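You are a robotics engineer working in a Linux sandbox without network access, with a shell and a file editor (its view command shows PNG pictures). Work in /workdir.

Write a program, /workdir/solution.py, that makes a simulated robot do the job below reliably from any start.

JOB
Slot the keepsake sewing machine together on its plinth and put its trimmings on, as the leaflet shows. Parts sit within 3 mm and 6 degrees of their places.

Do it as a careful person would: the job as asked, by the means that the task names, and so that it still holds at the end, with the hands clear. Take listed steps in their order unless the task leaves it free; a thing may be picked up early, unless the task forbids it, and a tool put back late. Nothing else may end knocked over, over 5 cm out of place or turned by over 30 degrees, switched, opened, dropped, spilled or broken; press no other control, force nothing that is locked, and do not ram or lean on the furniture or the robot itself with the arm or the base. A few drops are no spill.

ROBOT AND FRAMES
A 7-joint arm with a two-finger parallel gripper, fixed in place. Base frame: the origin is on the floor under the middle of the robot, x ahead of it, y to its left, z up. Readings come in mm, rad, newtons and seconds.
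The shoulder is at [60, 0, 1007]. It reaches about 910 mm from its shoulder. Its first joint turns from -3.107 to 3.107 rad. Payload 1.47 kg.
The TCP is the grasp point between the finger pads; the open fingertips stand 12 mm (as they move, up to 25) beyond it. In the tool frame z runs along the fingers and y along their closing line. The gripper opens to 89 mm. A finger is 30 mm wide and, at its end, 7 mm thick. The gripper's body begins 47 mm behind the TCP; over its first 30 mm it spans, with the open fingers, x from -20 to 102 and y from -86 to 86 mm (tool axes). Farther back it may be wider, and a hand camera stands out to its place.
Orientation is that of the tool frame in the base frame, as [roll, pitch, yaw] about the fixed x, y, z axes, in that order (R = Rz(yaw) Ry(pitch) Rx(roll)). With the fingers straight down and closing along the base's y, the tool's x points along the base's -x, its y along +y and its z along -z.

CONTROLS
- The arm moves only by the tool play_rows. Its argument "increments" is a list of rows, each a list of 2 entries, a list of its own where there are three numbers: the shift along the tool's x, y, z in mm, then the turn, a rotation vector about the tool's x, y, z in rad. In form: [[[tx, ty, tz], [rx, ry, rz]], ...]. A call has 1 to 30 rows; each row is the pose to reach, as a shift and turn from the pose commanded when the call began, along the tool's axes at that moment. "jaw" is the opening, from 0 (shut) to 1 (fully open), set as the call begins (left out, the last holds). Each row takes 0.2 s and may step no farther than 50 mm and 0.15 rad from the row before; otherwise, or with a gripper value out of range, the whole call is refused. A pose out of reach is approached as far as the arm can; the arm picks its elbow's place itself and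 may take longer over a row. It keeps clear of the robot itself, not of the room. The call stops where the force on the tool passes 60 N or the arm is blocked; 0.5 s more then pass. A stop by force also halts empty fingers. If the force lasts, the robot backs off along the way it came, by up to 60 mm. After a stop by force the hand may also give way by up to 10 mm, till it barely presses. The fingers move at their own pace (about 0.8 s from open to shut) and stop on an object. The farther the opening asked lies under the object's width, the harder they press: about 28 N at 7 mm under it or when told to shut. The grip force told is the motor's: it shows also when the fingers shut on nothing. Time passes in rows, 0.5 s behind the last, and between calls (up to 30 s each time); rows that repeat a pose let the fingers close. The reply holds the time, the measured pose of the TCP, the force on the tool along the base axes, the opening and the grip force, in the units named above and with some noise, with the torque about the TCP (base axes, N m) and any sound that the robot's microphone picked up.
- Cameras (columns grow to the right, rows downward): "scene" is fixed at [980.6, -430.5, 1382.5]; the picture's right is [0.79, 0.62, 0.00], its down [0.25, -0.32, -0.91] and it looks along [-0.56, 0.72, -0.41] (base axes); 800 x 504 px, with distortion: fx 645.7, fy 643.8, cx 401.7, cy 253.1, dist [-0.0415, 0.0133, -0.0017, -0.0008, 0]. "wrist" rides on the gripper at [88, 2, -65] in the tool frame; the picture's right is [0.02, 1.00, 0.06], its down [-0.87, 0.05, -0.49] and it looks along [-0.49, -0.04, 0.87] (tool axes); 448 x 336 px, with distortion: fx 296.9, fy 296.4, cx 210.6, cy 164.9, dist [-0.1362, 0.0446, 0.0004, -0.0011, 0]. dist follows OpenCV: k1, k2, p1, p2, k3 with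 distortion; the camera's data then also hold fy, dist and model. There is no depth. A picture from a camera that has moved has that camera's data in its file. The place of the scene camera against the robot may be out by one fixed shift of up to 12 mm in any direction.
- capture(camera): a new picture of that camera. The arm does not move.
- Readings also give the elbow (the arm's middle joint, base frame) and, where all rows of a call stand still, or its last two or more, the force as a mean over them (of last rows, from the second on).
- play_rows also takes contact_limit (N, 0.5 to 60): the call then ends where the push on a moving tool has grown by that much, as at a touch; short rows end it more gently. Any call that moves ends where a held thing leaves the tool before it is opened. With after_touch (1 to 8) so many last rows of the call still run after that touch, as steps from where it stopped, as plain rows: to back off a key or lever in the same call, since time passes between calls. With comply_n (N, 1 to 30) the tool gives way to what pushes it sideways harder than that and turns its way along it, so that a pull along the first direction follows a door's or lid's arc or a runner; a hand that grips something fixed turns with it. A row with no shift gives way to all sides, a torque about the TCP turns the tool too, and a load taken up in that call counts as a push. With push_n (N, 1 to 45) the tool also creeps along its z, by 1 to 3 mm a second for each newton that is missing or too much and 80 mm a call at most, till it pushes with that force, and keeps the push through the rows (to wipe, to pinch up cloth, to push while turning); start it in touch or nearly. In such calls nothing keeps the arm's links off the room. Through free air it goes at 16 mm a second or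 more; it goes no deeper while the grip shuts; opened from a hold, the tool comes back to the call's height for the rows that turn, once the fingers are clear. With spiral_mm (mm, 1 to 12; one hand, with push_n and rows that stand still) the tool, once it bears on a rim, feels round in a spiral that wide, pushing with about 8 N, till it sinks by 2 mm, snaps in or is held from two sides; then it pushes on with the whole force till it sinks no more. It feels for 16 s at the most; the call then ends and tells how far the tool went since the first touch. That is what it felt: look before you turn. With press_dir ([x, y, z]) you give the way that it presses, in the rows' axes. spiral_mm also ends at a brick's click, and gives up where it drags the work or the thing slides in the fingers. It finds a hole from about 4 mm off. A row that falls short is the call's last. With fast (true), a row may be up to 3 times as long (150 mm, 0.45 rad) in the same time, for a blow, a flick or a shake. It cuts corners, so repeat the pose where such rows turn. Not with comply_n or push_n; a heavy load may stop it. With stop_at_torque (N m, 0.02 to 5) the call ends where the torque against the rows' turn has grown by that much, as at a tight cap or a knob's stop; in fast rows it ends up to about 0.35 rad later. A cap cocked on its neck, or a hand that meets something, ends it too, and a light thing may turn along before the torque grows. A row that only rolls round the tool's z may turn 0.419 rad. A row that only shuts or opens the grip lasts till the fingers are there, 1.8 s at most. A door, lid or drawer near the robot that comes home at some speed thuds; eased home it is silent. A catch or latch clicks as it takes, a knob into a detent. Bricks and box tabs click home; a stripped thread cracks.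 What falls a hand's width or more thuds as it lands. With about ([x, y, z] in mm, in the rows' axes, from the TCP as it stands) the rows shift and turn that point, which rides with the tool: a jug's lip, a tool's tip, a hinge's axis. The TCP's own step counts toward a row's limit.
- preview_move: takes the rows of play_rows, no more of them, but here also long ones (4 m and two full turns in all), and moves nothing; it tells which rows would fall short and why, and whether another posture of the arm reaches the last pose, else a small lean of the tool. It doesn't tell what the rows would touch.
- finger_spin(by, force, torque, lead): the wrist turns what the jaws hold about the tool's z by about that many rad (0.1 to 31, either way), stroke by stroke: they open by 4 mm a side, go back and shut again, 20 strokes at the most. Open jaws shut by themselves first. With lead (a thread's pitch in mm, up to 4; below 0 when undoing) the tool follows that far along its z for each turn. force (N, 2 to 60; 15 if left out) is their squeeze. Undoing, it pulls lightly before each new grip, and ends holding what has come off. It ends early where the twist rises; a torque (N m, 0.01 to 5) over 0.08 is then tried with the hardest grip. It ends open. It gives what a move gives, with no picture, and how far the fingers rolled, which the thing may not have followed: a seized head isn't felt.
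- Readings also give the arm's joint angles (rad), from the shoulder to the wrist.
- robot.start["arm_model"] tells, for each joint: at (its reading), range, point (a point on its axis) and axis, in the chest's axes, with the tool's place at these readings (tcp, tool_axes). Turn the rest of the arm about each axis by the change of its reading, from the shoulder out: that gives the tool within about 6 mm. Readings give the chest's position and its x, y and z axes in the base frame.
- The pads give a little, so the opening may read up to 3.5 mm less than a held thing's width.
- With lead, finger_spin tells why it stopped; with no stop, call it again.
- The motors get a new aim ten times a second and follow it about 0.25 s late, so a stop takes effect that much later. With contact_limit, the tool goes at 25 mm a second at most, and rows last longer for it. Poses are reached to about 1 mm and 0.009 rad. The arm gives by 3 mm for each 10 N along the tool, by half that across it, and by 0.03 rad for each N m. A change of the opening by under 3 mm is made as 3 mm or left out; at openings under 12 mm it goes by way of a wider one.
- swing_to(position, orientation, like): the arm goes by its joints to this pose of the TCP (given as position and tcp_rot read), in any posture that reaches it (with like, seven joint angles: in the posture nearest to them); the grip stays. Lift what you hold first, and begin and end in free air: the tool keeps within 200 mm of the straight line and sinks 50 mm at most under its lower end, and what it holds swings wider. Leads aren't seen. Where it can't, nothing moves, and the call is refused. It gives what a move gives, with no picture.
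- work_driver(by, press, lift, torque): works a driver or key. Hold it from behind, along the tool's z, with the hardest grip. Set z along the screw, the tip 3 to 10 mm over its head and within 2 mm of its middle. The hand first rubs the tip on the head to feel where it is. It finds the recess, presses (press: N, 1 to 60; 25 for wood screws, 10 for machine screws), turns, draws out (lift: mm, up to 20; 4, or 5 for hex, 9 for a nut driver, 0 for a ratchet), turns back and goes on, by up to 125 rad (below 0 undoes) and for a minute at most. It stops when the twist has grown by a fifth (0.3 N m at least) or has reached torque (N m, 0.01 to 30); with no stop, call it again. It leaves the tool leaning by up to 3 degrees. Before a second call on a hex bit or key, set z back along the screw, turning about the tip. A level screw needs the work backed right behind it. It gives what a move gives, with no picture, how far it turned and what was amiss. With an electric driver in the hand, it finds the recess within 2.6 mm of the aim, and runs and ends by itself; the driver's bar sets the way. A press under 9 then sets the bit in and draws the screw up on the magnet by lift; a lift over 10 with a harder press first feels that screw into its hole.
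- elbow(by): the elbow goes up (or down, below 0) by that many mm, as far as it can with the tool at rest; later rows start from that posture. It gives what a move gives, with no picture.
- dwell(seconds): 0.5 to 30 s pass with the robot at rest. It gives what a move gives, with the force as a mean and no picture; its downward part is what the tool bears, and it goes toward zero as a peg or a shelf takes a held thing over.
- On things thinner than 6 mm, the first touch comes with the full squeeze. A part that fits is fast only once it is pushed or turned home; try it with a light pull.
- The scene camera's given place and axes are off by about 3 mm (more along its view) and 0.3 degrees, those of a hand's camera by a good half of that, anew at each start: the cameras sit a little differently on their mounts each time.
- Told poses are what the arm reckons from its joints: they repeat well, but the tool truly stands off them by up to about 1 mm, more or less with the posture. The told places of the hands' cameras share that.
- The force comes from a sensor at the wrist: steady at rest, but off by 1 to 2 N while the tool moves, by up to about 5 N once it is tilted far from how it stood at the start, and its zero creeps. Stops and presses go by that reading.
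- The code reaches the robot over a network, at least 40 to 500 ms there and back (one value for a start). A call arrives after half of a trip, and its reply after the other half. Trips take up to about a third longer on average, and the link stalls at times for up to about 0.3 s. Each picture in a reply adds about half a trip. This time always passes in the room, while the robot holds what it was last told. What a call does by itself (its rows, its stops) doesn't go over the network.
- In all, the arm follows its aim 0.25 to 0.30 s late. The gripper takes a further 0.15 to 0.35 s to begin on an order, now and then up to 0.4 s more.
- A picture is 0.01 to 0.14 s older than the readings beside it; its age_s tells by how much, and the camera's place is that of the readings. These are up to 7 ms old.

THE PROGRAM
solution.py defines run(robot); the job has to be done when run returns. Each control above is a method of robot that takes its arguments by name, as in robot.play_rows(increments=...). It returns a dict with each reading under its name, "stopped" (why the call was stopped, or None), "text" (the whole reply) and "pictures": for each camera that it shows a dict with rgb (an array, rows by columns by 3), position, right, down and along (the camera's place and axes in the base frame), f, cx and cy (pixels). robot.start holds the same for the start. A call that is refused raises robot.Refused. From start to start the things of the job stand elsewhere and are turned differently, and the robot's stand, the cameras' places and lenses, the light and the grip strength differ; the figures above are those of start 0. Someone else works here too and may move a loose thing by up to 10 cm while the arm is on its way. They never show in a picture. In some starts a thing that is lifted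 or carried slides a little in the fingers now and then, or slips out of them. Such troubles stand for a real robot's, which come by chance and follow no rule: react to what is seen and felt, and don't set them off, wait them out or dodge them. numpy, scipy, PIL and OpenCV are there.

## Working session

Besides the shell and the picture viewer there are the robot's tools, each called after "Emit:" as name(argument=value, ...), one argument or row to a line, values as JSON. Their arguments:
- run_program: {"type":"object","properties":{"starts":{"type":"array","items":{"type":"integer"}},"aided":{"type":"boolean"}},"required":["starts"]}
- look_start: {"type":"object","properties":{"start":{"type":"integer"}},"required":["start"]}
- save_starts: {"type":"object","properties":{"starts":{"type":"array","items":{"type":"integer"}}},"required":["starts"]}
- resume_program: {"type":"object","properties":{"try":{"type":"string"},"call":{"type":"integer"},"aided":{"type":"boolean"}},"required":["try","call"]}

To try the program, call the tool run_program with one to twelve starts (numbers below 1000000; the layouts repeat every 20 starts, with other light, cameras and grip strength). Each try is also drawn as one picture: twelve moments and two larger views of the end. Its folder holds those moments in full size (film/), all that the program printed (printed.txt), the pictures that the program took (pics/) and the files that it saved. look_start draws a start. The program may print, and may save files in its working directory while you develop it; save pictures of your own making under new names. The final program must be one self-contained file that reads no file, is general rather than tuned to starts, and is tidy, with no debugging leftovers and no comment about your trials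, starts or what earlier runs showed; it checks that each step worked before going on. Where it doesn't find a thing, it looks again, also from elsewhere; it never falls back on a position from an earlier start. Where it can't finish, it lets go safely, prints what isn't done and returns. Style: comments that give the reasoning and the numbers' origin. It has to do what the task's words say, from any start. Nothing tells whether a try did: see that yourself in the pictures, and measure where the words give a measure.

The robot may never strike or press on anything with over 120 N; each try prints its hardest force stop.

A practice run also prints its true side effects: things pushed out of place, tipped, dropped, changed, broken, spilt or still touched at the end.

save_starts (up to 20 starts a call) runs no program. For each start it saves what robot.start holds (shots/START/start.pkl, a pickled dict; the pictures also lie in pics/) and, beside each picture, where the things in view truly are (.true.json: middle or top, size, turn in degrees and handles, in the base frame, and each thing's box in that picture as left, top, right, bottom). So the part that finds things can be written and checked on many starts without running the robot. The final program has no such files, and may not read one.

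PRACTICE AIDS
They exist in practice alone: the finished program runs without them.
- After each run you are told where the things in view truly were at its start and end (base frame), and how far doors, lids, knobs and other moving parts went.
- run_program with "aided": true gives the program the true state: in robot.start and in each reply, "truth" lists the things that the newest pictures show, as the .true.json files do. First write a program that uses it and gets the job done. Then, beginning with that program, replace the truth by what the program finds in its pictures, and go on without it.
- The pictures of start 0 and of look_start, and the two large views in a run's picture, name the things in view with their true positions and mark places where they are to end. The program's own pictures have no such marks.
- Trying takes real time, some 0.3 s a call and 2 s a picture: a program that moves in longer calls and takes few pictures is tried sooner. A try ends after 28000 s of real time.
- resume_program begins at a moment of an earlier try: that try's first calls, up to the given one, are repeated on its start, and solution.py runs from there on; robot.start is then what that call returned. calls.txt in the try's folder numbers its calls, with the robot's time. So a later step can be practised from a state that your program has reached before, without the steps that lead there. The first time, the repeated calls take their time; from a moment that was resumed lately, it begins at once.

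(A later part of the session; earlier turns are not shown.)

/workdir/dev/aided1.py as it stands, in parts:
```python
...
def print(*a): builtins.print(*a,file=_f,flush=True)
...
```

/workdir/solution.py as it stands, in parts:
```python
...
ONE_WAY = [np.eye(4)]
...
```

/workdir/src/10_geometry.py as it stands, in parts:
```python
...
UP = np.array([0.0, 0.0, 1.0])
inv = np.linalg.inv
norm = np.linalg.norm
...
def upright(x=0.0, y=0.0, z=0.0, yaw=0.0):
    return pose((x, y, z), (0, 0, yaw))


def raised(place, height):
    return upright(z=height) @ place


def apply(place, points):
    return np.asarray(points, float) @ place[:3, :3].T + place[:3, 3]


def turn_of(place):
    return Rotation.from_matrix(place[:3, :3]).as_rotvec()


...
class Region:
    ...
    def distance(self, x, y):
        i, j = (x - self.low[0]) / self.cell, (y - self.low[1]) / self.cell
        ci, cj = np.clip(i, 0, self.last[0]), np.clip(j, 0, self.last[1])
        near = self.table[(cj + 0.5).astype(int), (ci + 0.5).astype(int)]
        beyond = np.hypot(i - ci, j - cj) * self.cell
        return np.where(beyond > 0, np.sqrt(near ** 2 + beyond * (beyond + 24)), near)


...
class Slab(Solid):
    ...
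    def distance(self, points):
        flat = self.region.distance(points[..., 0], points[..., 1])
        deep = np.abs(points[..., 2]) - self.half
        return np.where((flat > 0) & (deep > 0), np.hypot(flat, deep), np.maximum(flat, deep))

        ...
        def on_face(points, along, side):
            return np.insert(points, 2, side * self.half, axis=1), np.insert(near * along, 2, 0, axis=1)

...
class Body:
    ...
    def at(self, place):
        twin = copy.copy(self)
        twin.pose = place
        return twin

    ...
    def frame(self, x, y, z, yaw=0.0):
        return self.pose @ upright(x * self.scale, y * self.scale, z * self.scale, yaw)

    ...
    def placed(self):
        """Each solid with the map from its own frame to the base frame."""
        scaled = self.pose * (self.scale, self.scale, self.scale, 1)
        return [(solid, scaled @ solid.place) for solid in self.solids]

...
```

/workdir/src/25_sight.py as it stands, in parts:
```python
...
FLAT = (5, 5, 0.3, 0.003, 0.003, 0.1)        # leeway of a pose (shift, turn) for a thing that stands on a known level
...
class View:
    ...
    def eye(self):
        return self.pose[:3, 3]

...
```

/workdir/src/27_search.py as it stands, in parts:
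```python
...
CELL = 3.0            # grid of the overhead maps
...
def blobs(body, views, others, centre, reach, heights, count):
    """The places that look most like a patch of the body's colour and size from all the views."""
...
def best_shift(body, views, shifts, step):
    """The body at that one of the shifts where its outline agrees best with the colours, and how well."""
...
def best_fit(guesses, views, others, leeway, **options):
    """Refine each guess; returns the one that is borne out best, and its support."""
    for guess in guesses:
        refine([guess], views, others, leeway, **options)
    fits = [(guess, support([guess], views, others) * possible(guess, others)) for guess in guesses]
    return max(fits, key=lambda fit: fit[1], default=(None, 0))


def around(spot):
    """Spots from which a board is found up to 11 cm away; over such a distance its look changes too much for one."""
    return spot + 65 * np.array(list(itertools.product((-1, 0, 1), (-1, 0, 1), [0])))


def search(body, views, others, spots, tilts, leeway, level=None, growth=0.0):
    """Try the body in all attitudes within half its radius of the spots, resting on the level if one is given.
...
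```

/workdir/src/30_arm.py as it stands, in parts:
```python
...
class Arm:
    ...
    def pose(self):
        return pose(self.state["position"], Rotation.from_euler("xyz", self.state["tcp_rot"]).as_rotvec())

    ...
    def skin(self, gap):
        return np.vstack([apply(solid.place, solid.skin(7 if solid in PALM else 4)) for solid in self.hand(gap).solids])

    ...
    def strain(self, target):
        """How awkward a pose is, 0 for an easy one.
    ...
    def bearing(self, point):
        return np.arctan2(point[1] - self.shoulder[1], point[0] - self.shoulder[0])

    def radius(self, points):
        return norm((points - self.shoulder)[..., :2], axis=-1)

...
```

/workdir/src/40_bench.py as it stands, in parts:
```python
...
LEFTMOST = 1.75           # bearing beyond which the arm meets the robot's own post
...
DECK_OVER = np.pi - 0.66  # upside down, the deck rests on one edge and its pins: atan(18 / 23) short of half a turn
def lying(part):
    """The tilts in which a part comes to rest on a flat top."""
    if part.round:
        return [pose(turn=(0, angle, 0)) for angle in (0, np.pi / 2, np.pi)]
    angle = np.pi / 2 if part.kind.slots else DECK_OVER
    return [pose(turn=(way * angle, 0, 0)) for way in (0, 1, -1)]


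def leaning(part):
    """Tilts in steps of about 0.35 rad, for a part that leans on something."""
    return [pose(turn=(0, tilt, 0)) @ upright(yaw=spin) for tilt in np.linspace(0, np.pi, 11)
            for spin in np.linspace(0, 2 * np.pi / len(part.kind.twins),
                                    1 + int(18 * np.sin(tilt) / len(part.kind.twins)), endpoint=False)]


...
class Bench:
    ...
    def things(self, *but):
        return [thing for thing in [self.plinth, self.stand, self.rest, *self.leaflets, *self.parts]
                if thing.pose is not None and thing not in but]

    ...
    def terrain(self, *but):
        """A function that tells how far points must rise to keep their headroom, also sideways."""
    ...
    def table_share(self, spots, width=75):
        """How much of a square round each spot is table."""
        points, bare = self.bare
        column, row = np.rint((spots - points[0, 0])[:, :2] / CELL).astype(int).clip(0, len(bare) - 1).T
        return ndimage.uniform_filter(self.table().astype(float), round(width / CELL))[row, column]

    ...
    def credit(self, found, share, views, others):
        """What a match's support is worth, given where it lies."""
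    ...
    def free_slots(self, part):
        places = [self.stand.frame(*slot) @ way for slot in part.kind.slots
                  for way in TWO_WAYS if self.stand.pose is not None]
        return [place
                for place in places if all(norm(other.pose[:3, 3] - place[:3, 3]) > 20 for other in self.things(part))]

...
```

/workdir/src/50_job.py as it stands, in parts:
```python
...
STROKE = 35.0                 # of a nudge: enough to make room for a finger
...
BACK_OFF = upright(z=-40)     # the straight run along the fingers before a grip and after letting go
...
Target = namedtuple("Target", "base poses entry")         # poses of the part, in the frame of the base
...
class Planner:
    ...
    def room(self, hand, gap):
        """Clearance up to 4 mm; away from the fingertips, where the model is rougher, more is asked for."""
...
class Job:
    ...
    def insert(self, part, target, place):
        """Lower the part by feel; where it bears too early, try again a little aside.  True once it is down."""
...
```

```bash
cd /workdir && cat > dev/red.py <<'E'
import re
def red(path,*pairs):
    """replace, ignoring how white space is laid out in the old text"""
    s=open('/workdir/'+path).read()
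    for old,new in pairs:
        pat=r'\s+'.join(map(re.escape,old.split())); m=re.findall(pat,s); assert len(m)==1,(len(m),old)
        s=re.sub(pat,lambda _:new,s)
    open('/workdir/'+path,'w').write(s)
E
python3 - <<'E'
import sys; sys.path.insert(0,'/workdir/dev')
from red import red
red('src/10_geometry.py',
("yield *on_face(points[rim_seen], -along[rim_seen], near), self.rim, self.face if abs(eye[2]) > 2 * self.half else None",
"face = self.face if abs(eye[2]) > 2 * self.half else None\n        yield *on_face(points[rim_seen], -along[rim_seen], near), self.rim, face"),
("for level in (-0.5, 0, 0.5): yield np.insert(self.polygon[change != 0], 2, level * self.half, axis=1), np.outer(change[change != 0], UP), self.rim, None",
"corners, across = self.polygon[change != 0], np.outer(change[change != 0], UP)\n        for level in (-0.5, 0, 0.5):\n            yield np.insert(corners, 2, level * self.half, axis=1), across, self.rim, None"),
("return self.scale * np.min([solid.distance(apply(inv(place), points)) for solid, place in self.placed()], axis=0)",
"distances = [solid.distance(apply(inv(place), points)) for solid, place in self.placed()]\n        return self.scale * np.min(distances, axis=0)"))
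red('src/25_sight.py',
("self.offsets = steps[3:-3] + np.clip(0.25 * (after - before) / np.maximum(2 * peak - before - after, 1e-6), -0.25, 0.25)",
"summit = 0.25 * (after - before) / np.maximum(2 * peak - before - after, 1e-6)       # of a parabola\n        self.offsets = steps[3:-3] + np.clip(summit, -0.25, 0.25)"))
red('src/27_search.py',
("nudges = 1.2 * fine / body.radius * np.array([(0, 0, 0), UP, -UP] + [*np.eye(3)[:2], *-np.eye(3)[:2]] * (level is None))",
"axes = [(0, 0, 0), UP, -UP] + [*np.eye(3)[:2], *-np.eye(3)[:2]] * (level is None)\n    nudges = 1.2 * fine / body.radius * np.array(axes)"),
("left, right = (np.flatnonzero(stretches == np.bincount(stretches, turned[row - 2])[1:].argmax() + 1)[[0, -1]] - middle) * CELL",
"longest = np.bincount(stretches, turned[row - 2])[1:].argmax() + 1\n    left, right = (np.flatnonzero(stretches == longest)[[0, -1]] - middle) * CELL"))
red('src/30_arm.py',
("try: self.state = self.robot.play_rows(increments=[[step[:3, 3].tolist(), turn_of(step).tolist()] for step in steps], **options)",
"rows = [[step[:3, 3].tolist(), turn_of(step).tolist()] for step in steps]\n            try:\n                self.state = self.robot.play_rows(increments=rows, **options)"))
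red('src/40_bench.py',
("return [pose(turn=(0, tilt, 0)) @ upright(yaw=spin) for tilt in np.linspace(0, np.pi, 11) for spin in np.linspace(0, 2 * np.pi / len(part.kind.twins), 1 + int(18 * np.sin(tilt) / len(part.kind.twins)), endpoint=False)]",
"twins = len(part.kind.twins)\n    return [pose(turn=(0, tilt, 0)) @ upright(yaw=spin) for tilt in np.linspace(0, np.pi, 11)\n            for spin in np.linspace(0, 2 * np.pi / twins, 1 + int(18 * np.sin(tilt) / twins), endpoint=False)]"),
("return pose(apply(upright(*self.arm.shoulder[:2], self.level, min(self.arm.bearing(middle), LEFTMOST)), (380, 0, 420)) - middle) @ hand",
"facing = upright(*self.arm.shoulder[:2], self.level, min(self.arm.bearing(middle), LEFTMOST))\n        return pose(apply(facing, (380, 0, 420)) - middle) @ hand"),
("""_, hand, side, _ = min(options, key=lambda option: option[0] + 0.12 * abs(option[3] - arm.state["joint angles"][6]))""",
"""now = arm.state["joint angles"][6]\n            _, hand, side, _ = min(options, key=lambda option: option[0] + 0.12 * abs(option[3] - now))"""),
("for side, place in zip(sides, sorted((side.pose for side in sides), key=lambda place: self.arm.radius(place[:3, 3]))):",
"places = sorted((side.pose for side in sides), key=lambda place: self.arm.radius(place[:3, 3]))\n        for side, place in zip(sides, places):"),
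("return [place for place in places if all(norm(other.pose[:3, 3] - place[:3, 3]) > 20 for other in self.things(part))]",
"return [place for place in places\n                if all(norm(other.pose[:3, 3] - place[:3, 3]) > 20 for other in self.things(part))]"),
("guess, others = wheel.at(raised(plate.pose, plate.lowest - wheel.at(plate.pose).lowest)), self.things(plate, wheel)",
"others = self.things(plate, wheel)\n        guess = wheel.at(raised(plate.pose, plate.lowest - wheel.at(plate.pose).lowest))"),
("found, share = search(stand, views, self.things(stand, *plates), around(stand.middle), ONE_WAY, FLAT, self.level)",
"others = self.things(stand, *plates)\n            found, share = search(stand, views, others, around(stand.middle), ONE_WAY, FLAT, self.level)"),
("merit = np.minimum(room, part.radius + 45) - 0.03 * norm(points - part.middle, axis=2) - 0.1 * abs(self.arm.radius(points) - 500)",
"merit = (np.minimum(room, part.radius + 45) - 0.03 * norm(points - part.middle, axis=2)\n                 - 0.1 * abs(self.arm.radius(points) - 500))"),
("best, most = best_fit([part.at(place) for place in [self.plinth.frame(*part.seat), *self.free_slots(part)]], views, others, FLAT)",
"places = [self.plinth.frame(*part.seat), *self.free_slots(part)]\n        best, most = best_fit([part.at(place) for place in places], views, others, FLAT)"),
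("for (tilts, level), spot in itertools.product([(lying(part), self.level), (lying(part), top), (leaning(part), None)], [*spots[self.table_share(spots, 30) > 0.3], centre][:3]):",
"spots = [*spots[self.table_share(spots, 30) > 0.3], centre][:3]\n        rests = [(lying(part), self.level), (lying(part), top), (leaning(part), None)]\n        for (tilts, level), spot in itertools.product(rests, spots):"),
("best, most = max((best, most), (found, self.credit(found, share, views, others)), key=lambda match: match[1])",
"if (credit := self.credit(found, share, views, others)) > most:\n                    best, most = found, credit"),
("coloured = blobs(part, overviews, self.things(part), self.plinth.middle, 480, self.level + np.arange(5, 130, 12), 40) rise = self.terrain(*self.leaflets) coloured = [spot for spot in coloured[self.table_share(coloured) > 0.1] if rise(spot[None]) > -part.radius][:6]",
"heights, rise = self.level + np.arange(5, 130, 12), self.terrain(*self.leaflets)\n            coloured = blobs(part, overviews, self.things(part), self.plinth.middle, 480, heights, 40)\n            coloured = coloured[self.table_share(coloured) > 0.1]\n            coloured = [spot for spot in coloured if rise(spot[None]) > -part.radius][:6]       # not in mid-air"))
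red('src/50_job.py',
("Carry the part to just over the target; returns the pose that it is to have there in the base's frame, or None.","Carry the part to just over the target; returns the pose it is to have in the base's frame, or None."),
("CONTACTS = [(0, 7, 0), (0, 4, 0.6), (9, 6, 0.6), (-9, 6, 0.6), (11, 4, 2.5), (-11, 4, 2.5), (0, 1.4, 4), (13, 1.7, 5), (-13, 1.7, 5)]",
"CONTACTS = [(0, 7, 0), (0, 4, 0.6), (9, 6, 0.6), (-9, 6, 0.6), (11, 4, 2.5), (-11, 4, 2.5),\n            (0, 1.4, 4), (13, 1.7, 5), (-13, 1.7, 5)]"),
("score = 4 for step, gap in [(hand, closed)] + [(hand @ upright(z=-back), grip.opening) for back in (0, 20, 40)] + [ (raised(hand, entry + 8), closed), (raised(hand, 60), closed), (raised(hand @ BACK_OFF, 40), grip.opening)]:",
"steps = [(raised(hand, height), closed) for height in (0, entry + 8, 60)]\n        steps += [(hand @ upright(z=-back), grip.opening) for back in (0, 20, 40)]\n        steps += [(raised(hand @ BACK_OFF, 40), grip.opening)]\n        score = 4\n        for step, gap in steps:"),
("return score - 2 * max(0, hidden - 0.3) - max(self.arm.strain(hand), self.arm.strain(raised(hand @ BACK_OFF, 30)))",
"strain = max(self.arm.strain(hand), self.arm.strain(raised(hand @ BACK_OFF, 30)))\n        return score - 2 * max(0, hidden - 0.3) - strain"),
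("reach = max((back for back in range(0, 110, 3) if part.distance(apply(hand, skin) - back * way).min() < 1), default=-1) start = pose(-(reach + 5) * way) @ hand if reach >= 0 and min(self.room(pose(shift) @ start, 0) for shift in (0 * UP, 25 * UP, 50 * UP, STROKE / 2 * way, STROKE * way)) >= 1:",
"touching = [back for back in range(0, 110, 3) if part.distance(apply(hand, skin) - back * way).min() < 1]\n            start = pose(-(max(touching, default=0) + 5) * way) @ hand\n            shifts = (0 * UP, 25 * UP, 50 * UP, STROKE / 2 * way, STROKE * way)\n            if touching and min(self.room(pose(shift) @ start, 0) for shift in shifts) >= 1:"),
("return min(gaps[-1], 20) + 3 * min(0, *gaps) + 60 * (self.bench.table_share(part.middle + [2 * STROKE * way])[0] - 1)",
"table_ahead = self.bench.table_share(part.middle + [2 * STROKE * way])[0]\n            return min(gaps[-1], 20) + 3 * min(0, *gaps) + 60 * (table_ahead - 1)"),
("targets = [Target(plinth, [inv(plinth.pose) @ plinth.frame(*part.seat) @ twin for twin in part.kind.twins], part.entry)]",
"seat = inv(plinth.pose) @ plinth.frame(*part.seat)\n        targets = [Target(plinth, [seat @ twin for twin in part.kind.twins], part.entry)]"),
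("tilts = (np.pi / 2, 1.0, 0.3) if part.kind.slots else (0, 0.5, np.pi / 2, np.pi) if part.round else (0, 0.5, 0.8, 1.1, DECK_OVER)",
"if part.kind.slots:\n            tilts = (np.pi / 2, 1.0, 0.3)\n        else:\n            tilts = (0, 0.5, np.pi / 2, np.pi) if part.round else (0, 0.5, 0.8, 1.1, DECK_OVER)"),
("""guesses = sorted((best_shift(twin, views, shifts, 2) for twin in turned for shifts in stretches), key=lambda guess: -guess[0]) moved, better = best_fit([part.at(part.pose)] + [guess for _, guess in guesses[:4]], views, others, leeway, axes=axes)""",
"""rated = [best_shift(twin, views, shifts, 2) for twin in turned for shifts in stretches]
            guesses = [guess for _, guess in sorted(rated, key=lambda guess: -guess[0])[:4]]
            moved, better = best_fit([part.at(part.pose), *guesses], views, others, leeway, axes=axes)
            change = norm(moved.skin(6) - part.skin(6), axis=1).max()       # under 1.8 mm it is the pictures' error"""),
("norm(moved.skin(6) - part.skin(6), axis=1).max() > 1.8 and risen","change > 1.8 and risen"))
E
dev/build.sh; awk 'length>120{print FILENAME": "length": "$0}' src/*.py; grep -n -i "trial\|debug\|TODO\|earlier run\|open(\|truth\|pickle" solution.py; cd dev; (timeout 280 python3 plans.py 034_start121; timeout 280 python3 holds.py [4] ../runs/034_start138) & (cd /workdir/dev; timeout 300 python3 id2.py "[1,6]" ../runs/034_start135 2>&1 | tail -5;  cat p5.py | head -20); wait
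```

```text
2028 /workdir/solution.py
../runs/034_start135 32 side 0.54 err [ 0.64 -0.24  0.17] tilt 41/41 yaw 52/52 34s
from lib import *
for a in sys.argv[1:]:
    r,e,i=a.split(':'); job,b,V,ev,log=restore(r,int(e)); p=b.parts[int(i)]; P=Planner(b,p); t0=time.time(); n=P.nudge(); B=inv(b.plinth.pose)
    print(a,apply(B,p.middle),n and (apply(B@n[0],(0,0,24)),B[:3,:3]@n[1],lean_of(n[0])),'%.0fs'%(time.time()-t0))
034_start121 38 spool deck old 0.0 w33 sp 3.5 new 0.0 w33 sp 3.5 lean 0.00 room 4.0 1s
034_start121 83 heart sign old 1.7 w52 sp 3.4 new 1.7 w52 sp 3.4 lean 0.31 room 4.0 11s
034_start138 42 spool deck old [-0.  0.  0.  0.  0.  0.] new [ 0.1 -1.3 -1.1 -0.5  0.1 12.8] 1.4s
034_start138 44 spool deck old [-0.  0.  0.  0.  0.  0.] new [ 0.1 -0.2  0.2  0.4 -0.1 13.5] 1.4s
```

```bash
cd /workdir && wc -l solution.py && python3 -c "import solution; print('ok')" && ls runs | tail -5
```

```text
2028 solution.py
ok
034_start134
034_start135
034_start138
034_start144
034_start145
```

```bash
cd /workdir && sed -n 1,520p solution.py
```

```text
"""Assemble the keepsake sewing machine in the order of its leaflet.

The kit is modelled from measured outlines.  Its parts are found by matching
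those models to the camera pictures, grips are chosen by their clearance, and
each part is pressed home by feel and then looked at.  Lengths are in mm,
angles in rad, forces in N; poses are 4 x 4 matrices in the base frame.
"""
import copy
import itertools
from collections import namedtuple
from contextlib import suppress
from functools import lru_cache

import cv2
import numpy as np
from scipy import ndimage
from scipy.spatial.transform import Rotation

# ---------------------------------------------------------------------- poses

UP = np.array([0.0, 0.0, 1.0])
inv = np.linalg.inv
norm = np.linalg.norm


def pose(shift=(0, 0, 0), turn=(0, 0, 0)):
    """Pose from a shift and a rotation vector."""
    result = np.eye(4)
    result[:3, :3] = Rotation.from_rotvec(turn).as_matrix()
    result[:3, 3] = shift
    return result


def upright(x=0.0, y=0.0, z=0.0, yaw=0.0):
    return pose((x, y, z), (0, 0, yaw))


def raised(place, height):
    return upright(z=height) @ place


def apply(place, points):
    return np.asarray(points, float) @ place[:3, :3].T + place[:3, 3]


def turn_of(place):
    return Rotation.from_matrix(place[:3, :3]).as_rotvec()


def yaw_of(place):
    """Heading of the x axis; taken with the y axis so that a pitch leaves it alone."""
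    x, y = place[1::-1, 1] * (1, -1) * np.sign(place[2, 2] or 1) + 1e-3 * place[:2, 0]
    return np.arctan2(y, x)


def unspun(place):
    """The pose, turned about its own z axis till its x axis is level."""
    return place @ upright(yaw=np.arctan2(-place[2, 0], place[2, 1]))


def tilt_of(place):
    return np.arccos(np.clip(place[2, 2], -1, 1))


def about(point, turn):
    """The motion that turns about a point."""
    return pose(point, turn) @ pose(-np.asarray(point))


def wrap(angle):
    return (angle + np.pi) % (2 * np.pi) - np.pi


def unit(vectors):
    return vectors / np.maximum(norm(vectors, axis=-1, keepdims=True), 1e-9)


FINGERS_DOWN = pose(turn=(np.pi, 0, 0))
ON_EDGE = pose(turn=(np.pi / 2, 0, 0))     # stands an (x, y) outline up in the x-z plane
ACROSS = upright(yaw=np.pi / 2) @ ON_EDGE  # and in the y-z plane
HALF_TURN = upright(yaw=np.pi)


def hand_pose(point, yaw, lean=0.0):
    """Fingers down with the camera towards `yaw`; `lean` > 0 tips the hand to the camera's side."""
    return upright(*point, yaw) @ pose(turn=(0, lean, 0)) @ FINGERS_DOWN


# --------------------------------------------------------------------- solids

def outline(*corners):
    """Polygon from (x, y) corners; (x, y, r) rounds a right-angled corner."""
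    points = []
    for i, corner in enumerate(corners):
        here = np.array(corner[:2], float)
        if len(corner) == 2:
            points.append(here)
            continue
        back, on = (unit(np.array(corners[k % len(corners)][:2]) - here) for k in (i - 1, i + 1))
        for a in np.linspace(0, np.pi / 2, 6):
            points.append(here + corner[2] * (back * (1 - np.sin(a)) + on * (1 - np.cos(a))))
    return np.array([p for p, q in zip(points, points[1:] + points[:1]) if norm(p - q) > 1e-6])


def rectangle(x0, x1, y0, y1, *radius):
    return outline((x0, y0, *radius), (x1, y0, *radius), (x1, y1, *radius), (x0, y1, *radius))


def arc(x, y, radius, start, end):
    angles = np.linspace(start, end, 32)
    return np.c_[x + radius * np.cos(angles), y + radius * np.sin(angles)]


def walk(polygon, spacing):
    """Evenly spaced points round a closed polygon, and its direction at each."""
    steps = np.roll(polygon, -1, axis=0) - polygon
    ends = np.cumsum(norm(steps, axis=1))
    count = max(6, int(ends[-1] / spacing))
    way = (np.arange(count) + 0.5) * ends[-1] / count
    i = np.searchsorted(ends, way)
    along = unit(steps[i])
    return polygon[i] + steps[i] - along * (ends[i] - way)[:, None], along


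class Region:
    """Signed distance to a polygon with holes, from a table."""

    def __init__(self, polygon, holes=()):
        size = np.ptp(polygon, axis=0).max()
        self.cell = max(0.1, size / 600)
        self.low = polygon.min(axis=0) - 12
        shape = ((polygon.max(axis=0) + 12 - self.low) / self.cell).astype(int)
        mask = np.zeros(shape[::-1], np.uint8)
        for value, ring in [(1, polygon)] + [(0, hole) for hole in holes]:
            cv2.fillPoly(mask, [np.rint((ring - self.low) / self.cell).astype(np.int32)], value)
        outside, inside = (cv2.distanceTransform(m, cv2.DIST_L2, 5) for m in (1 - mask, mask))
        self.table = (outside - inside + mask) * np.float32(self.cell)
        self.last = shape - 1

    def distance(self, x, y):
        i, j = (x - self.low[0]) / self.cell, (y - self.low[1]) / self.cell
        ci, cj = np.clip(i, 0, self.last[0]), np.clip(j, 0, self.last[1])
        near = self.table[(cj + 0.5).astype(int), (ci + 0.5).astype(int)]
        beyond = np.hypot(i - ci, j - cj) * self.cell
        return np.where(beyond > 0, np.sqrt(near ** 2 + beyond * (beyond + 24)), near)


class Solid:
    """A shape in its own frame (`place` within its thing).

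    `edges` yields what an eye sees as (points, directions, colour on the left, colour on the
    right), where None stands for whatever lies behind.
    """

    def __init__(self, place, low, high):
        self.place, self.low, self.high = place, np.array(low, float), np.array(high, float)
        self.corners = np.array(list(itertools.product(*zip(low, high))))

    def moved(self, motion):
        twin = copy.copy(self)
        twin.place = motion @ self.place
        return twin

    def hides(self, points, eye, margin):
        """Which sight lines pass through the solid, grown by the margin."""
        lines = 0.85 * (eye - points) + 1e-9       # they end short of the camera's own housing
        cuts = np.array([self.low - margin - points, self.high + margin - points]) / lines
        enter, leave = np.maximum(cuts.min(axis=0).max(axis=1), 0), np.minimum(cuts.max(axis=0).min(axis=1), 1)
        hidden = enter < leave
        if hidden.any():
            shares = np.linspace(enter[hidden], leave[hidden], 14)[1:-1, :, None]
            hidden[hidden] = self.distance(points[hidden] + shares * lines[hidden]).min(axis=0) < margin
        return hidden


class Slab(Solid):
    """An anticlockwise outline of some thickness, with holes and painted marks."""

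    def __init__(self, polygon, thickness, place, face=None, rim=None, holes=(), marks=()):
        self.polygon, self.half = polygon, thickness / 2
        super().__init__(place, (*polygon.min(axis=0), -self.half), (*polygon.max(axis=0), self.half))
        self.face, self.rim = face, rim or face
        self.marks = [(hole, "dark", face) for hole in holes] + list(marks)
        self.region = Region(polygon, holes)

    def distance(self, points):
        flat = self.region.distance(points[..., 0], points[..., 1])
        deep = np.abs(points[..., 2]) - self.half
        return np.where((flat > 0) & (deep > 0), np.hypot(flat, deep), np.maximum(flat, deep))

    @lru_cache(maxsize=None)
    def rings(self, spacing):
        return [walk(ring, spacing) for ring in [self.polygon] + [mark[0] for mark in self.marks]]

    def edges(self, eye, spacing):
        near = np.sign(eye[2]) or 1.0

        def on_face(points, along, side):
            return np.insert(points, 2, side * self.half, axis=1), np.insert(near * along, 2, 0, axis=1)

        (points, along), *marks = self.rings(spacing)
        # The two edges of a rim that looks narrower than the spacing blur into one.
        outward = np.sum((eye[:2] - points) * along[:, ::-1] * (1, -1), axis=1)
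        rim_seen = outward / np.hypot(outward, eye[2]) > min(0.65 * spacing / self.half, 0.9)
        yield *on_face(points[~rim_seen], along[~rim_seen], near), self.face, None
        face = self.face if abs(eye[2]) > 2 * self.half else None
        yield *on_face(points[rim_seen], -along[rim_seen], near), self.rim, face
        yield *on_face(points[rim_seen], along[rim_seen], -near), self.rim, None
        # Where the rim turns away from the eye, an edge runs across it.
        sides = np.roll(self.polygon, -1, axis=0) - self.polygon
        facing = (np.sum((eye[:2] - self.polygon) * sides[:, ::-1] * (1, -1), axis=1) > 0).astype(int)
        change = np.roll(facing, 1) - facing
        corners, across = self.polygon[change != 0], np.outer(change[change != 0], UP)
        for level in (-0.5, 0, 0.5):
            yield np.insert(corners, 2, level * self.half, axis=1), across, self.rim, None
        if abs(eye[2]) > 0.3 * norm(eye):       # marks blur away at a grazing view
            for ring, (_, inner, outer) in zip(marks, self.marks):
                yield *on_face(*ring, near), inner, outer

    @lru_cache(maxsize=None)
    def skin(self, spacing):
        """Points all over the surface."""
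        rim = np.vstack([walk(self.polygon, spacing)[0], self.polygon])
        levels = np.linspace(-self.half, self.half, int(2 * self.half / spacing) + 2)
        axes = [np.arange(a + spacing / 2, b, spacing) for a, b in zip(self.low[:2], self.high[:2])]
        face = np.array(list(itertools.product(*axes)))
        face = face[self.region.distance(*face.T) < 0]
        return np.vstack([np.insert(rim, 2, z, axis=1) for z in levels]
                         + [np.insert(face, 2, z, axis=1) for z in levels[[0, -1]]])


class Turned(Solid):
    """A solid of revolution; its profile runs from the foot to the top as (radius, height, colour onward)."""

    def __init__(self, profile, x=0.0, y=0.0):
        self.profile = np.array([row[:2] for row in profile], float)
        self.colours = [row[2] for row in profile[:-1]]
        radius, heights = self.profile[:, 0].max(), self.profile[:, 1]
        super().__init__(upright(x, y), (-radius, -radius, heights.min()), (radius, radius, heights.max()))
        self.region = Region(np.vstack([self.profile, self.profile[::-1] * (-1, 1)]))

    def distance(self, points):
        return self.region.distance(np.hypot(points[..., 0], points[..., 1]), points[..., 2])

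    @staticmethod
    def around(radius, height, angle):
        return np.stack(np.broadcast_arrays(radius * np.cos(angle), radius * np.sin(angle), height), axis=-1)

    def edges(self, eye, spacing):
        reach, heading = np.hypot(*eye[:2]) + 1e-9, np.arctan2(eye[1], eye[0])
        steps = np.diff(self.profile, axis=0)
        normals = unit(steps)[:, ::-1] * (1, -1)
        offsets = normals[:, 1] * eye[2] - np.sum(normals * self.profile[:-1], axis=1)
        for i, colour in enumerate(self.colours):
            # A band faces the eye where normal_r * reach * cos(angle - heading) + offset > 0.
            if abs(offsets[i]) < abs(normals[i, 0]) * reach and norm(steps[i]) > spacing / 2:
                shares = np.arange(spacing / 2, norm(steps[i]), spacing) / norm(steps[i])
                radii, heights = (self.profile[i] + shares[:, None] * steps[i]).T
                for way in (1, -1):
                    angle = np.full(len(shares), heading + way * np.arccos(-offsets[i] / (normals[i, 0] * reach)))
                    yield self.around(radii, heights, angle), way * self.around(*unit(steps[i]), angle), colour, None
            if i:
                angle = np.linspace(0, 2 * np.pi, max(8, int(2 * np.pi * self.profile[i, 0] / spacing)), endpoint=False)
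                points, along = self.around(*self.profile[i], angle), self.around(1, 0, angle + np.pi / 2)
                below, above = (normals[k, 0] * reach * np.cos(angle - heading) + offsets[k] > 0 for k in (i - 1, i))
                yield points[above & ~below], along[above & ~below], colour, None
                yield points[below & ~above], -along[below & ~above], self.colours[i - 1], None
                if colour != self.colours[i - 1] or normals[i] @ normals[i - 1] < 0.6:
                    yield points[above & below], along[above & below], colour, self.colours[i - 1]

    @lru_cache(maxsize=None)
    def skin(self, spacing):
        radii, heights = np.vstack([walk(self.profile, spacing)[0], self.profile]).T
        return np.vstack([self.around(radii, heights, angle)
                          for angle in np.arange(0, 2 * np.pi, spacing / self.high[0])])


class Body:
    """A thing made of solids, with its pose (None while unknown) and the scale of its model."""

    def __init__(self, name, solids, place=None, scale=1.0, colour=None):
        self.name, self.solids, self.pose, self.scale, self.colour = name, solids, place, scale, colour
        self.round = isinstance(solids[0], Turned)
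        corners = np.vstack([apply(solid.place, solid.corners) for solid in solids])
        self.low, self.high = corners.min(axis=0), corners.max(axis=0)

    def at(self, place):
        twin = copy.copy(self)
        twin.pose = place
        return twin

    def point(self, model_points):
        return apply(self.pose, self.scale * np.asarray(model_points, float))

    def frame(self, x, y, z, yaw=0.0):
        return self.pose @ upright(x * self.scale, y * self.scale, z * self.scale, yaw)

    @property
    def middle(self):
        return self.point((self.low + self.high) / 2)

    @property
    def radius(self):
        return self.scale * norm(self.high - self.low) / 2

    @property
    def lowest(self):
        return self.skin()[:, 2].min()

    def placed(self):
        """Each solid with the map from its own frame to the base frame."""
        scaled = self.pose * (self.scale, self.scale, self.scale, 1)
        return [(solid, scaled @ solid.place) for solid in self.solids]

    def skin(self, spacing=3):
        return np.vstack([apply(place, solid.skin(spacing)) for solid, place in self.placed()])

    def distance(self, points):
        distances = [solid.distance(apply(inv(place), points)) for solid, place in self.placed()]
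        return self.scale * np.min(distances, axis=0)

    def surrounds(self, points, margin):
        """Which points lie within the body's box, grown by the margin."""
        local = (points - self.middle) @ self.pose[:3, :3]
        return np.all(np.abs(local) < self.scale * (self.high - self.low) / 2 + margin, axis=1)

    def overlap(self, others):
        """The share of this body's bulk that lies within other bodies."""
        points = self.point(list(itertools.product(*np.linspace(self.low, self.high, 11)[1:-1].T)))
        points = points[self.distance(points) < 0]
        near = [other for other in others if norm(other.middle - self.middle) < other.radius + self.radius]
        return np.any([other.distance(points) < 0 for other in near], axis=0).mean()

    def hides(self, points, eye, margin):
        hidden = np.zeros(len(points), bool)
        near = norm(np.cross(unit(points - eye), self.middle - eye), axis=1) < self.radius + margin
        if near.any():
            for solid, place in self.placed():
                back = inv(place)
                hidden[near] |= solid.hides(apply(back, points[near]), apply(back, eye), margin)
        return hidden


# -------------------------------------------------------------------- the kit
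# Outlines measured in rectified close-up pictures, for a plinth of 170 x 100.  The whole kit
# shares one scale, which is measured on the plinth.  A part's origin lies where it bears on its seat.

PLATE = 4.0           # thickness of all the flat parts
BOARD = 16.0          # thickness of the plinth and of the parts stand
SLOT = 2.2            # half the width of a slot or notch


def notch(x, mouth, end):
    """Corners of a notch with its 2 x 4 lead-in, in anticlockwise order of the plate's outline."""
    way = np.sign(end - mouth)
    half = [(SLOT + 2, mouth), (SLOT, mouth + 4 * way), (SLOT, end)]
    return [(x - way * dx, z) for dx, z in half] + [(x + way * dx, z) for dx, z in half[::-1]]


def tab(x0, x1):
    return [(x0, 0), (x0, -9.5), (x0 + 1.5, -11), (x1 - 1.5, -11), (x1, -9.5), (x1, 0)]


def slot(x, y, length):
    return rectangle(x - length / 2 - 0.2, x + length / 2 + 0.2, y - SLOT, y + SLOT)


def peg(radius, foot, shoulder, tip_radius, top, x, y):
    return Turned([(radius, foot, "walnut"), (radius, shoulder, "walnut"), (tip_radius, top, "walnut"), (0, top)], x, y)


def spool(thread):
    return [Turned([(0, 0, "dark"), (2.7, 0, "beech"), (9.1, 0, "beech"), (8.5, 2, thread),
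                    (9.1, 22, "beech"), (2.7, 22, "dark"), (0, 22)])]


PLINTH = [
    Slab(rectangle(-85, 85, -50, 50), BOARD, upright(z=-BOARD / 2), "wood",
         holes=[slot(x, y, length) for x, length in ((-40, 20), (35, 34)) for y in (2, 26)] + [slot(0, -34, 28)]),
    peg(6.5, 0, 6, 2.7, 12, 60, -28), peg(2.5, 0, 7, 1, 9, -60, -28)]
SIDE = [Slab(
    outline((-62, 0), *tab(-50, -30), *tab(18, 52), (62, 0), (62, 12, 3), (56, 12, 3), (56, 56, 5), (76, 56, 4),
            (76, 76, 4), *notch(67, 76, 66), (56, 76, 3), (56, 82, 3), (34, 82), (34, 86), (32, 88), (12, 88), (10, 86),
            (10, 82), (-29.5, 82), (-32.5, 84), *notch(-46, 84, 72), (-60, 84, 3), (-60, 38, 3), (-48, 38), (-48, 21),
            (-54, 21), (-54, 17), (-44, 17), (-44, 38), (-32, 38, 3), (-32, 56, 4), (22, 56, 5), (22, 12, 5),
            (-62, 12, 3)),
    PLATE, ON_EDGE, "teal", "cream")]
HEAD_PLATE = [Slab(
    outline((-23, -14), *notch(-12, -14, 0), *notch(12, -14, 0), (23, -14), (23, 28, 12), (-23, 28, 12)),
    PLATE, ON_EDGE, "pink", "cream")]
WHEEL = [Slab(
    outline(*notch(-12, -18, 0)[1:], *notch(12, -18, 0)[:-1], *arc(0, 4, 26, -0.93, np.pi + 0.93)),
    PLATE, ON_EDGE, "black", "cream",
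    marks=[(outline(*arc(0, 4, 23, -0.85, np.pi + 0.85), *arc(0, 4, 20.5, np.pi + 0.8, -0.8)), "gold", "black")])]
HUB = (0, 0, 4)
SIGN = [Slab(
    outline((-27, 0, 8), *tab(-14, 14), (27, 0, 8), (27, 30, 8), (-27, 30, 8)), PLATE, ON_EDGE, "red", "cream")]
DECK = [
    Slab(rectangle(-27, 27, -23, 23), PLATE, upright(z=PLATE / 2), "cream", holes=[slot(0, -12, 24), slot(0, 12, 24)]),
    peg(2, 4, 19.5, 0.7, 22, -15, 0), peg(2, 4, 19.5, 0.7, 22, 15, 0)]
THIMBLE = [Turned([(0, 0, "dark"), (7.2, 0, "silver"), (9.2, 0, "silver"), (8.4, 3, "silver"), (7.6, 18, "silver"),
                   (6.6, 20.2, None), (6.1, 21, "silver"), (0, 21)])]
PINCUSHION = [Turned([(0, 0, "dark"), (3.3, 0, "beech"), (14.5, 0, "beech"), (14.5, 12, "plush"), (15.8, 15, "plush"),
                      (14.9, 19.5, "plush"), (12.1, 23.4, "plush"), (7.8, 26.2, "plush"), (0, 27.5)])]
STAND = [Slab(rectangle(-80, 80, -100, 100), BOARD, upright(z=-BOARD / 2), "grey")]
REST = [Slab(rectangle(-40, 40, -8.3, 8.3), 13, upright(), "grey")]
# The leaflet's sheet leans back by 20 degrees on a prop, which all but touches the wall.
SHEET = Slab(rectangle(-210, 210, 0, 300), 2, pose((0, 0.7, 4.8), (np.radians(70), 0, 0)), "paper")
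LEAFLET = [SHEET, Slab(outline((2, 0), (146, 0), (146, 283), (105, 283)), 416, ACROSS)]

# Turns that leave a part looking the same.
ONE_WAY = [np.eye(4)]
TWO_WAYS = [np.eye(4), HALF_TURN]
ANY_WAY = [upright(yaw=k * np.pi / 24) for k in range(48)]
EITHER_END = ANY_WAY + [turn @ pose((0, 0, 22), (0, np.pi, 0)) for turn in ANY_WAY]

# Where a part can be pinched: the point (x, z) between the pads, the way they close (across its
# faces, along its x axis or along its height) and its width there.  The first pinch is the best.
FACES, ENDS, TALL = np.eye(4), upright(yaw=np.pi / 2), ON_EDGE
# Slots are a plate's places in the stand; a frail part buckles when it is squeezed hard edge to edge.
Kind = namedtuple("Kind", "solids colour twins pinches slots frail", defaults=[(), False])
SPOOL_PINCHES = [(0, 13, ENDS, 18), (0, 11, TALL, 22), (0, 18, ENDS, 18)]
KINDS = {
    "side": Kind(
        SIDE, "teal", ONE_WAY,
        [(14, 69, FACES, PLATE), (-10, 73, FACES, PLATE), (39, 34, ENDS, 34), (42, 69, FACES, PLATE),
         (-8, 69, TALL, 26), (-46, 46, ENDS, 28), (0, 6, FACES, PLATE), (-6, 41, TALL, 82),
         (48, 30, FACES, PLATE), (-50, 58, FACES, PLATE)],
        slots=[(0, 78, 0), (0, 28, 0)]),
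    "head plate": Kind(
        HEAD_PLATE, "pink", TWO_WAYS,
        [(0, 22, FACES, PLATE), (0, 8, ENDS, 46), (0, 7, TALL, 42), (0, -6, FACES, PLATE), (17, 8, FACES, PLATE)],
        slots=[(-44, -25, 2), (42, -25, 2)], frail=True),
    "hand wheel": Kind(
        WHEEL, "gold", TWO_WAYS,
        [(0, 26, FACES, PLATE), (0, 4, ENDS, 52), (0, 6, TALL, 48), (0, -10, FACES, PLATE), (20, 6, FACES, PLATE)],
        slots=[(-44, -25, 6), (42, -25, 6)]),
    "heart sign": Kind(
        SIGN, "red", TWO_WAYS,
        [(0, 16, ENDS, 54), (0, 22, FACES, PLATE), (0, 20.5, ENDS, 54), (0, 9.5, TALL, 41), (0, -3, FACES, PLATE),
         (21, 15, FACES, PLATE)],
        slots=[(0, -78, 0)]),
    "spool deck": Kind(
        DECK, "cream", TWO_WAYS,
        [(0, 14, ENDS, 34), (0, 2, ENDS, 54), (0, 2, FACES, 46), (15, 14, FACES, 4), (23, 2, TALL, PLATE)]),
    "yellow spool": Kind(spool("yellow"), "yellow", EITHER_END, SPOOL_PINCHES),
    "purple spool": Kind(spool("purple"), "purple", EITHER_END, SPOOL_PINCHES),
    "thimble": Kind(THIMBLE, "silver", ANY_WAY,
                    [(0, 12, ENDS, 17.5), (0, 10.5, TALL, 21), (0, 17, ENDS, 16), (0, 3, ENDS, 18)]),
    "pincushion": Kind(PINCUSHION, "plush", ANY_WAY, [(0, 13, ENDS, 31.5), (0, 13.7, TALL, 27.5), (0, 5, ENDS, 29)]),
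}

# The leaflet's steps 2 to 7 (step 1 is the plinth itself): the part, its seat on the plinth as
# (x, y, z, yaw), and how far above its seat it first meets its slot, notch or pin.
STEPS = [
    ("side", (0, 26, 0, 0), 11),
    ("side", (0, 2, 0, 0), 11),
    ("head plate", (-46, 14, 72, np.pi / 2), 26),
    ("hand wheel", (67, 14, 66, np.pi / 2), 28),
    ("spool deck", (22, 14, 82, 0), 6),
    ("yellow spool", (7, 14, 86, 0), 18),
    ("purple spool", (37, 14, 86, 0), 18),
    ("thimble", (60, -28, 0, 0), 12),
    ("pincushion", (-60, -28, 0, 0), 9),
    ("heart sign", (0, -34, 0, 0), 11),
]


class Part(Body):
    def __init__(self, name, seat, entry):
        self.kind, self.seat, self.entry = KINDS[name], seat, entry
        super().__init__(name, self.kind.solids, colour=self.kind.colour)


# ---------------------------------------------------------------------- sight

# Tints as (log R/G, log B/G), less that of the leaflet's paper: this takes out shadows and colour cast.
# Colours that are not listed (dark, black, walnut) are told by being darker than their surroundings.
TINTS = {"paper": (0, 0), "grey": (-0.03, 0.05), "silver": (-0.015, 0.01), "cream": (0.05, -0.11), "wood": (0.18, -0.3),
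         "beech": (0.16, -0.27), "gold": (0.2, -0.6), "yellow": (0.19, -1.25), "teal": (-0.58, 0.06),
         "red": (0.85, 0), "pink": (0.49, 0.15), "plush": (0.59, 0.24), "purple": (0.28, 0.55)}
PAPER = (0.135, -0.145)       # the paper's usual tint against the blue table, till it is measured
FLAT = (5, 5, 0.3, 0.003, 0.003, 0.1)        # leeway of a pose (shift, turn) for a thing that stands on a known level
UNSURE = (8, 8, 8, 0.003, 0.003, 0.1)       # the same on a level yet to be found
FREE = (8, 8, 8, 0.25, 0.25, 0.25)
FIXED = (0, 0, 0, 0, 0, 0)
CHANCE = 0.15         # the most support that bare table or another thing gives a match
FOUND = 0.22          # the least support of a true match
SURE = 0.4            # support at which no better match is looked for


def camera_pose(picture):
    axes = np.array([picture["right"], picture["down"], picture["along"]]).T
    return pose(picture["position"], Rotation.from_matrix(axes).as_rotvec())


def tint_of(picture):
    logs = np.log(cv2.GaussianBlur(picture["rgb"].astype(np.float32), (0, 0), 0.7) + 6)
    return logs[..., ::2] - logs[..., 1:2], logs.mean(axis=2)


def compressed(tint):
    """Strong tints vary far more than pale ones; on this scale they vary by 0.2 (grey) to 0.5 (red)."""
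    tint = np.asarray(tint, np.float32)
    return unit(tint) * np.arcsinh(norm(tint, axis=-1, keepdims=True) / 0.1)


def sample(image, pixels):
    pixels = pixels.astype(np.float32)
    return cv2.remap(image, pixels[..., 0], pixels[..., 1], cv2.INTER_LINEAR, borderMode=cv2.BORDER_REPLICATE)


class Camera:
    """What is learnt about a camera: the tints of table and paper in it, and the error of its told pose."""

    def __init__(self, picture, on_hand):
        self.fix, self.on_hand, self.paper = np.eye(4), on_hand, PAPER
        tint, brightness = tint_of(picture)
        tint = tint[brightness > np.log(70)]
        counts, *bins = np.histogram2d(*tint.T, bins=100, range=[(-0.5, 0.5)] * 2)
```

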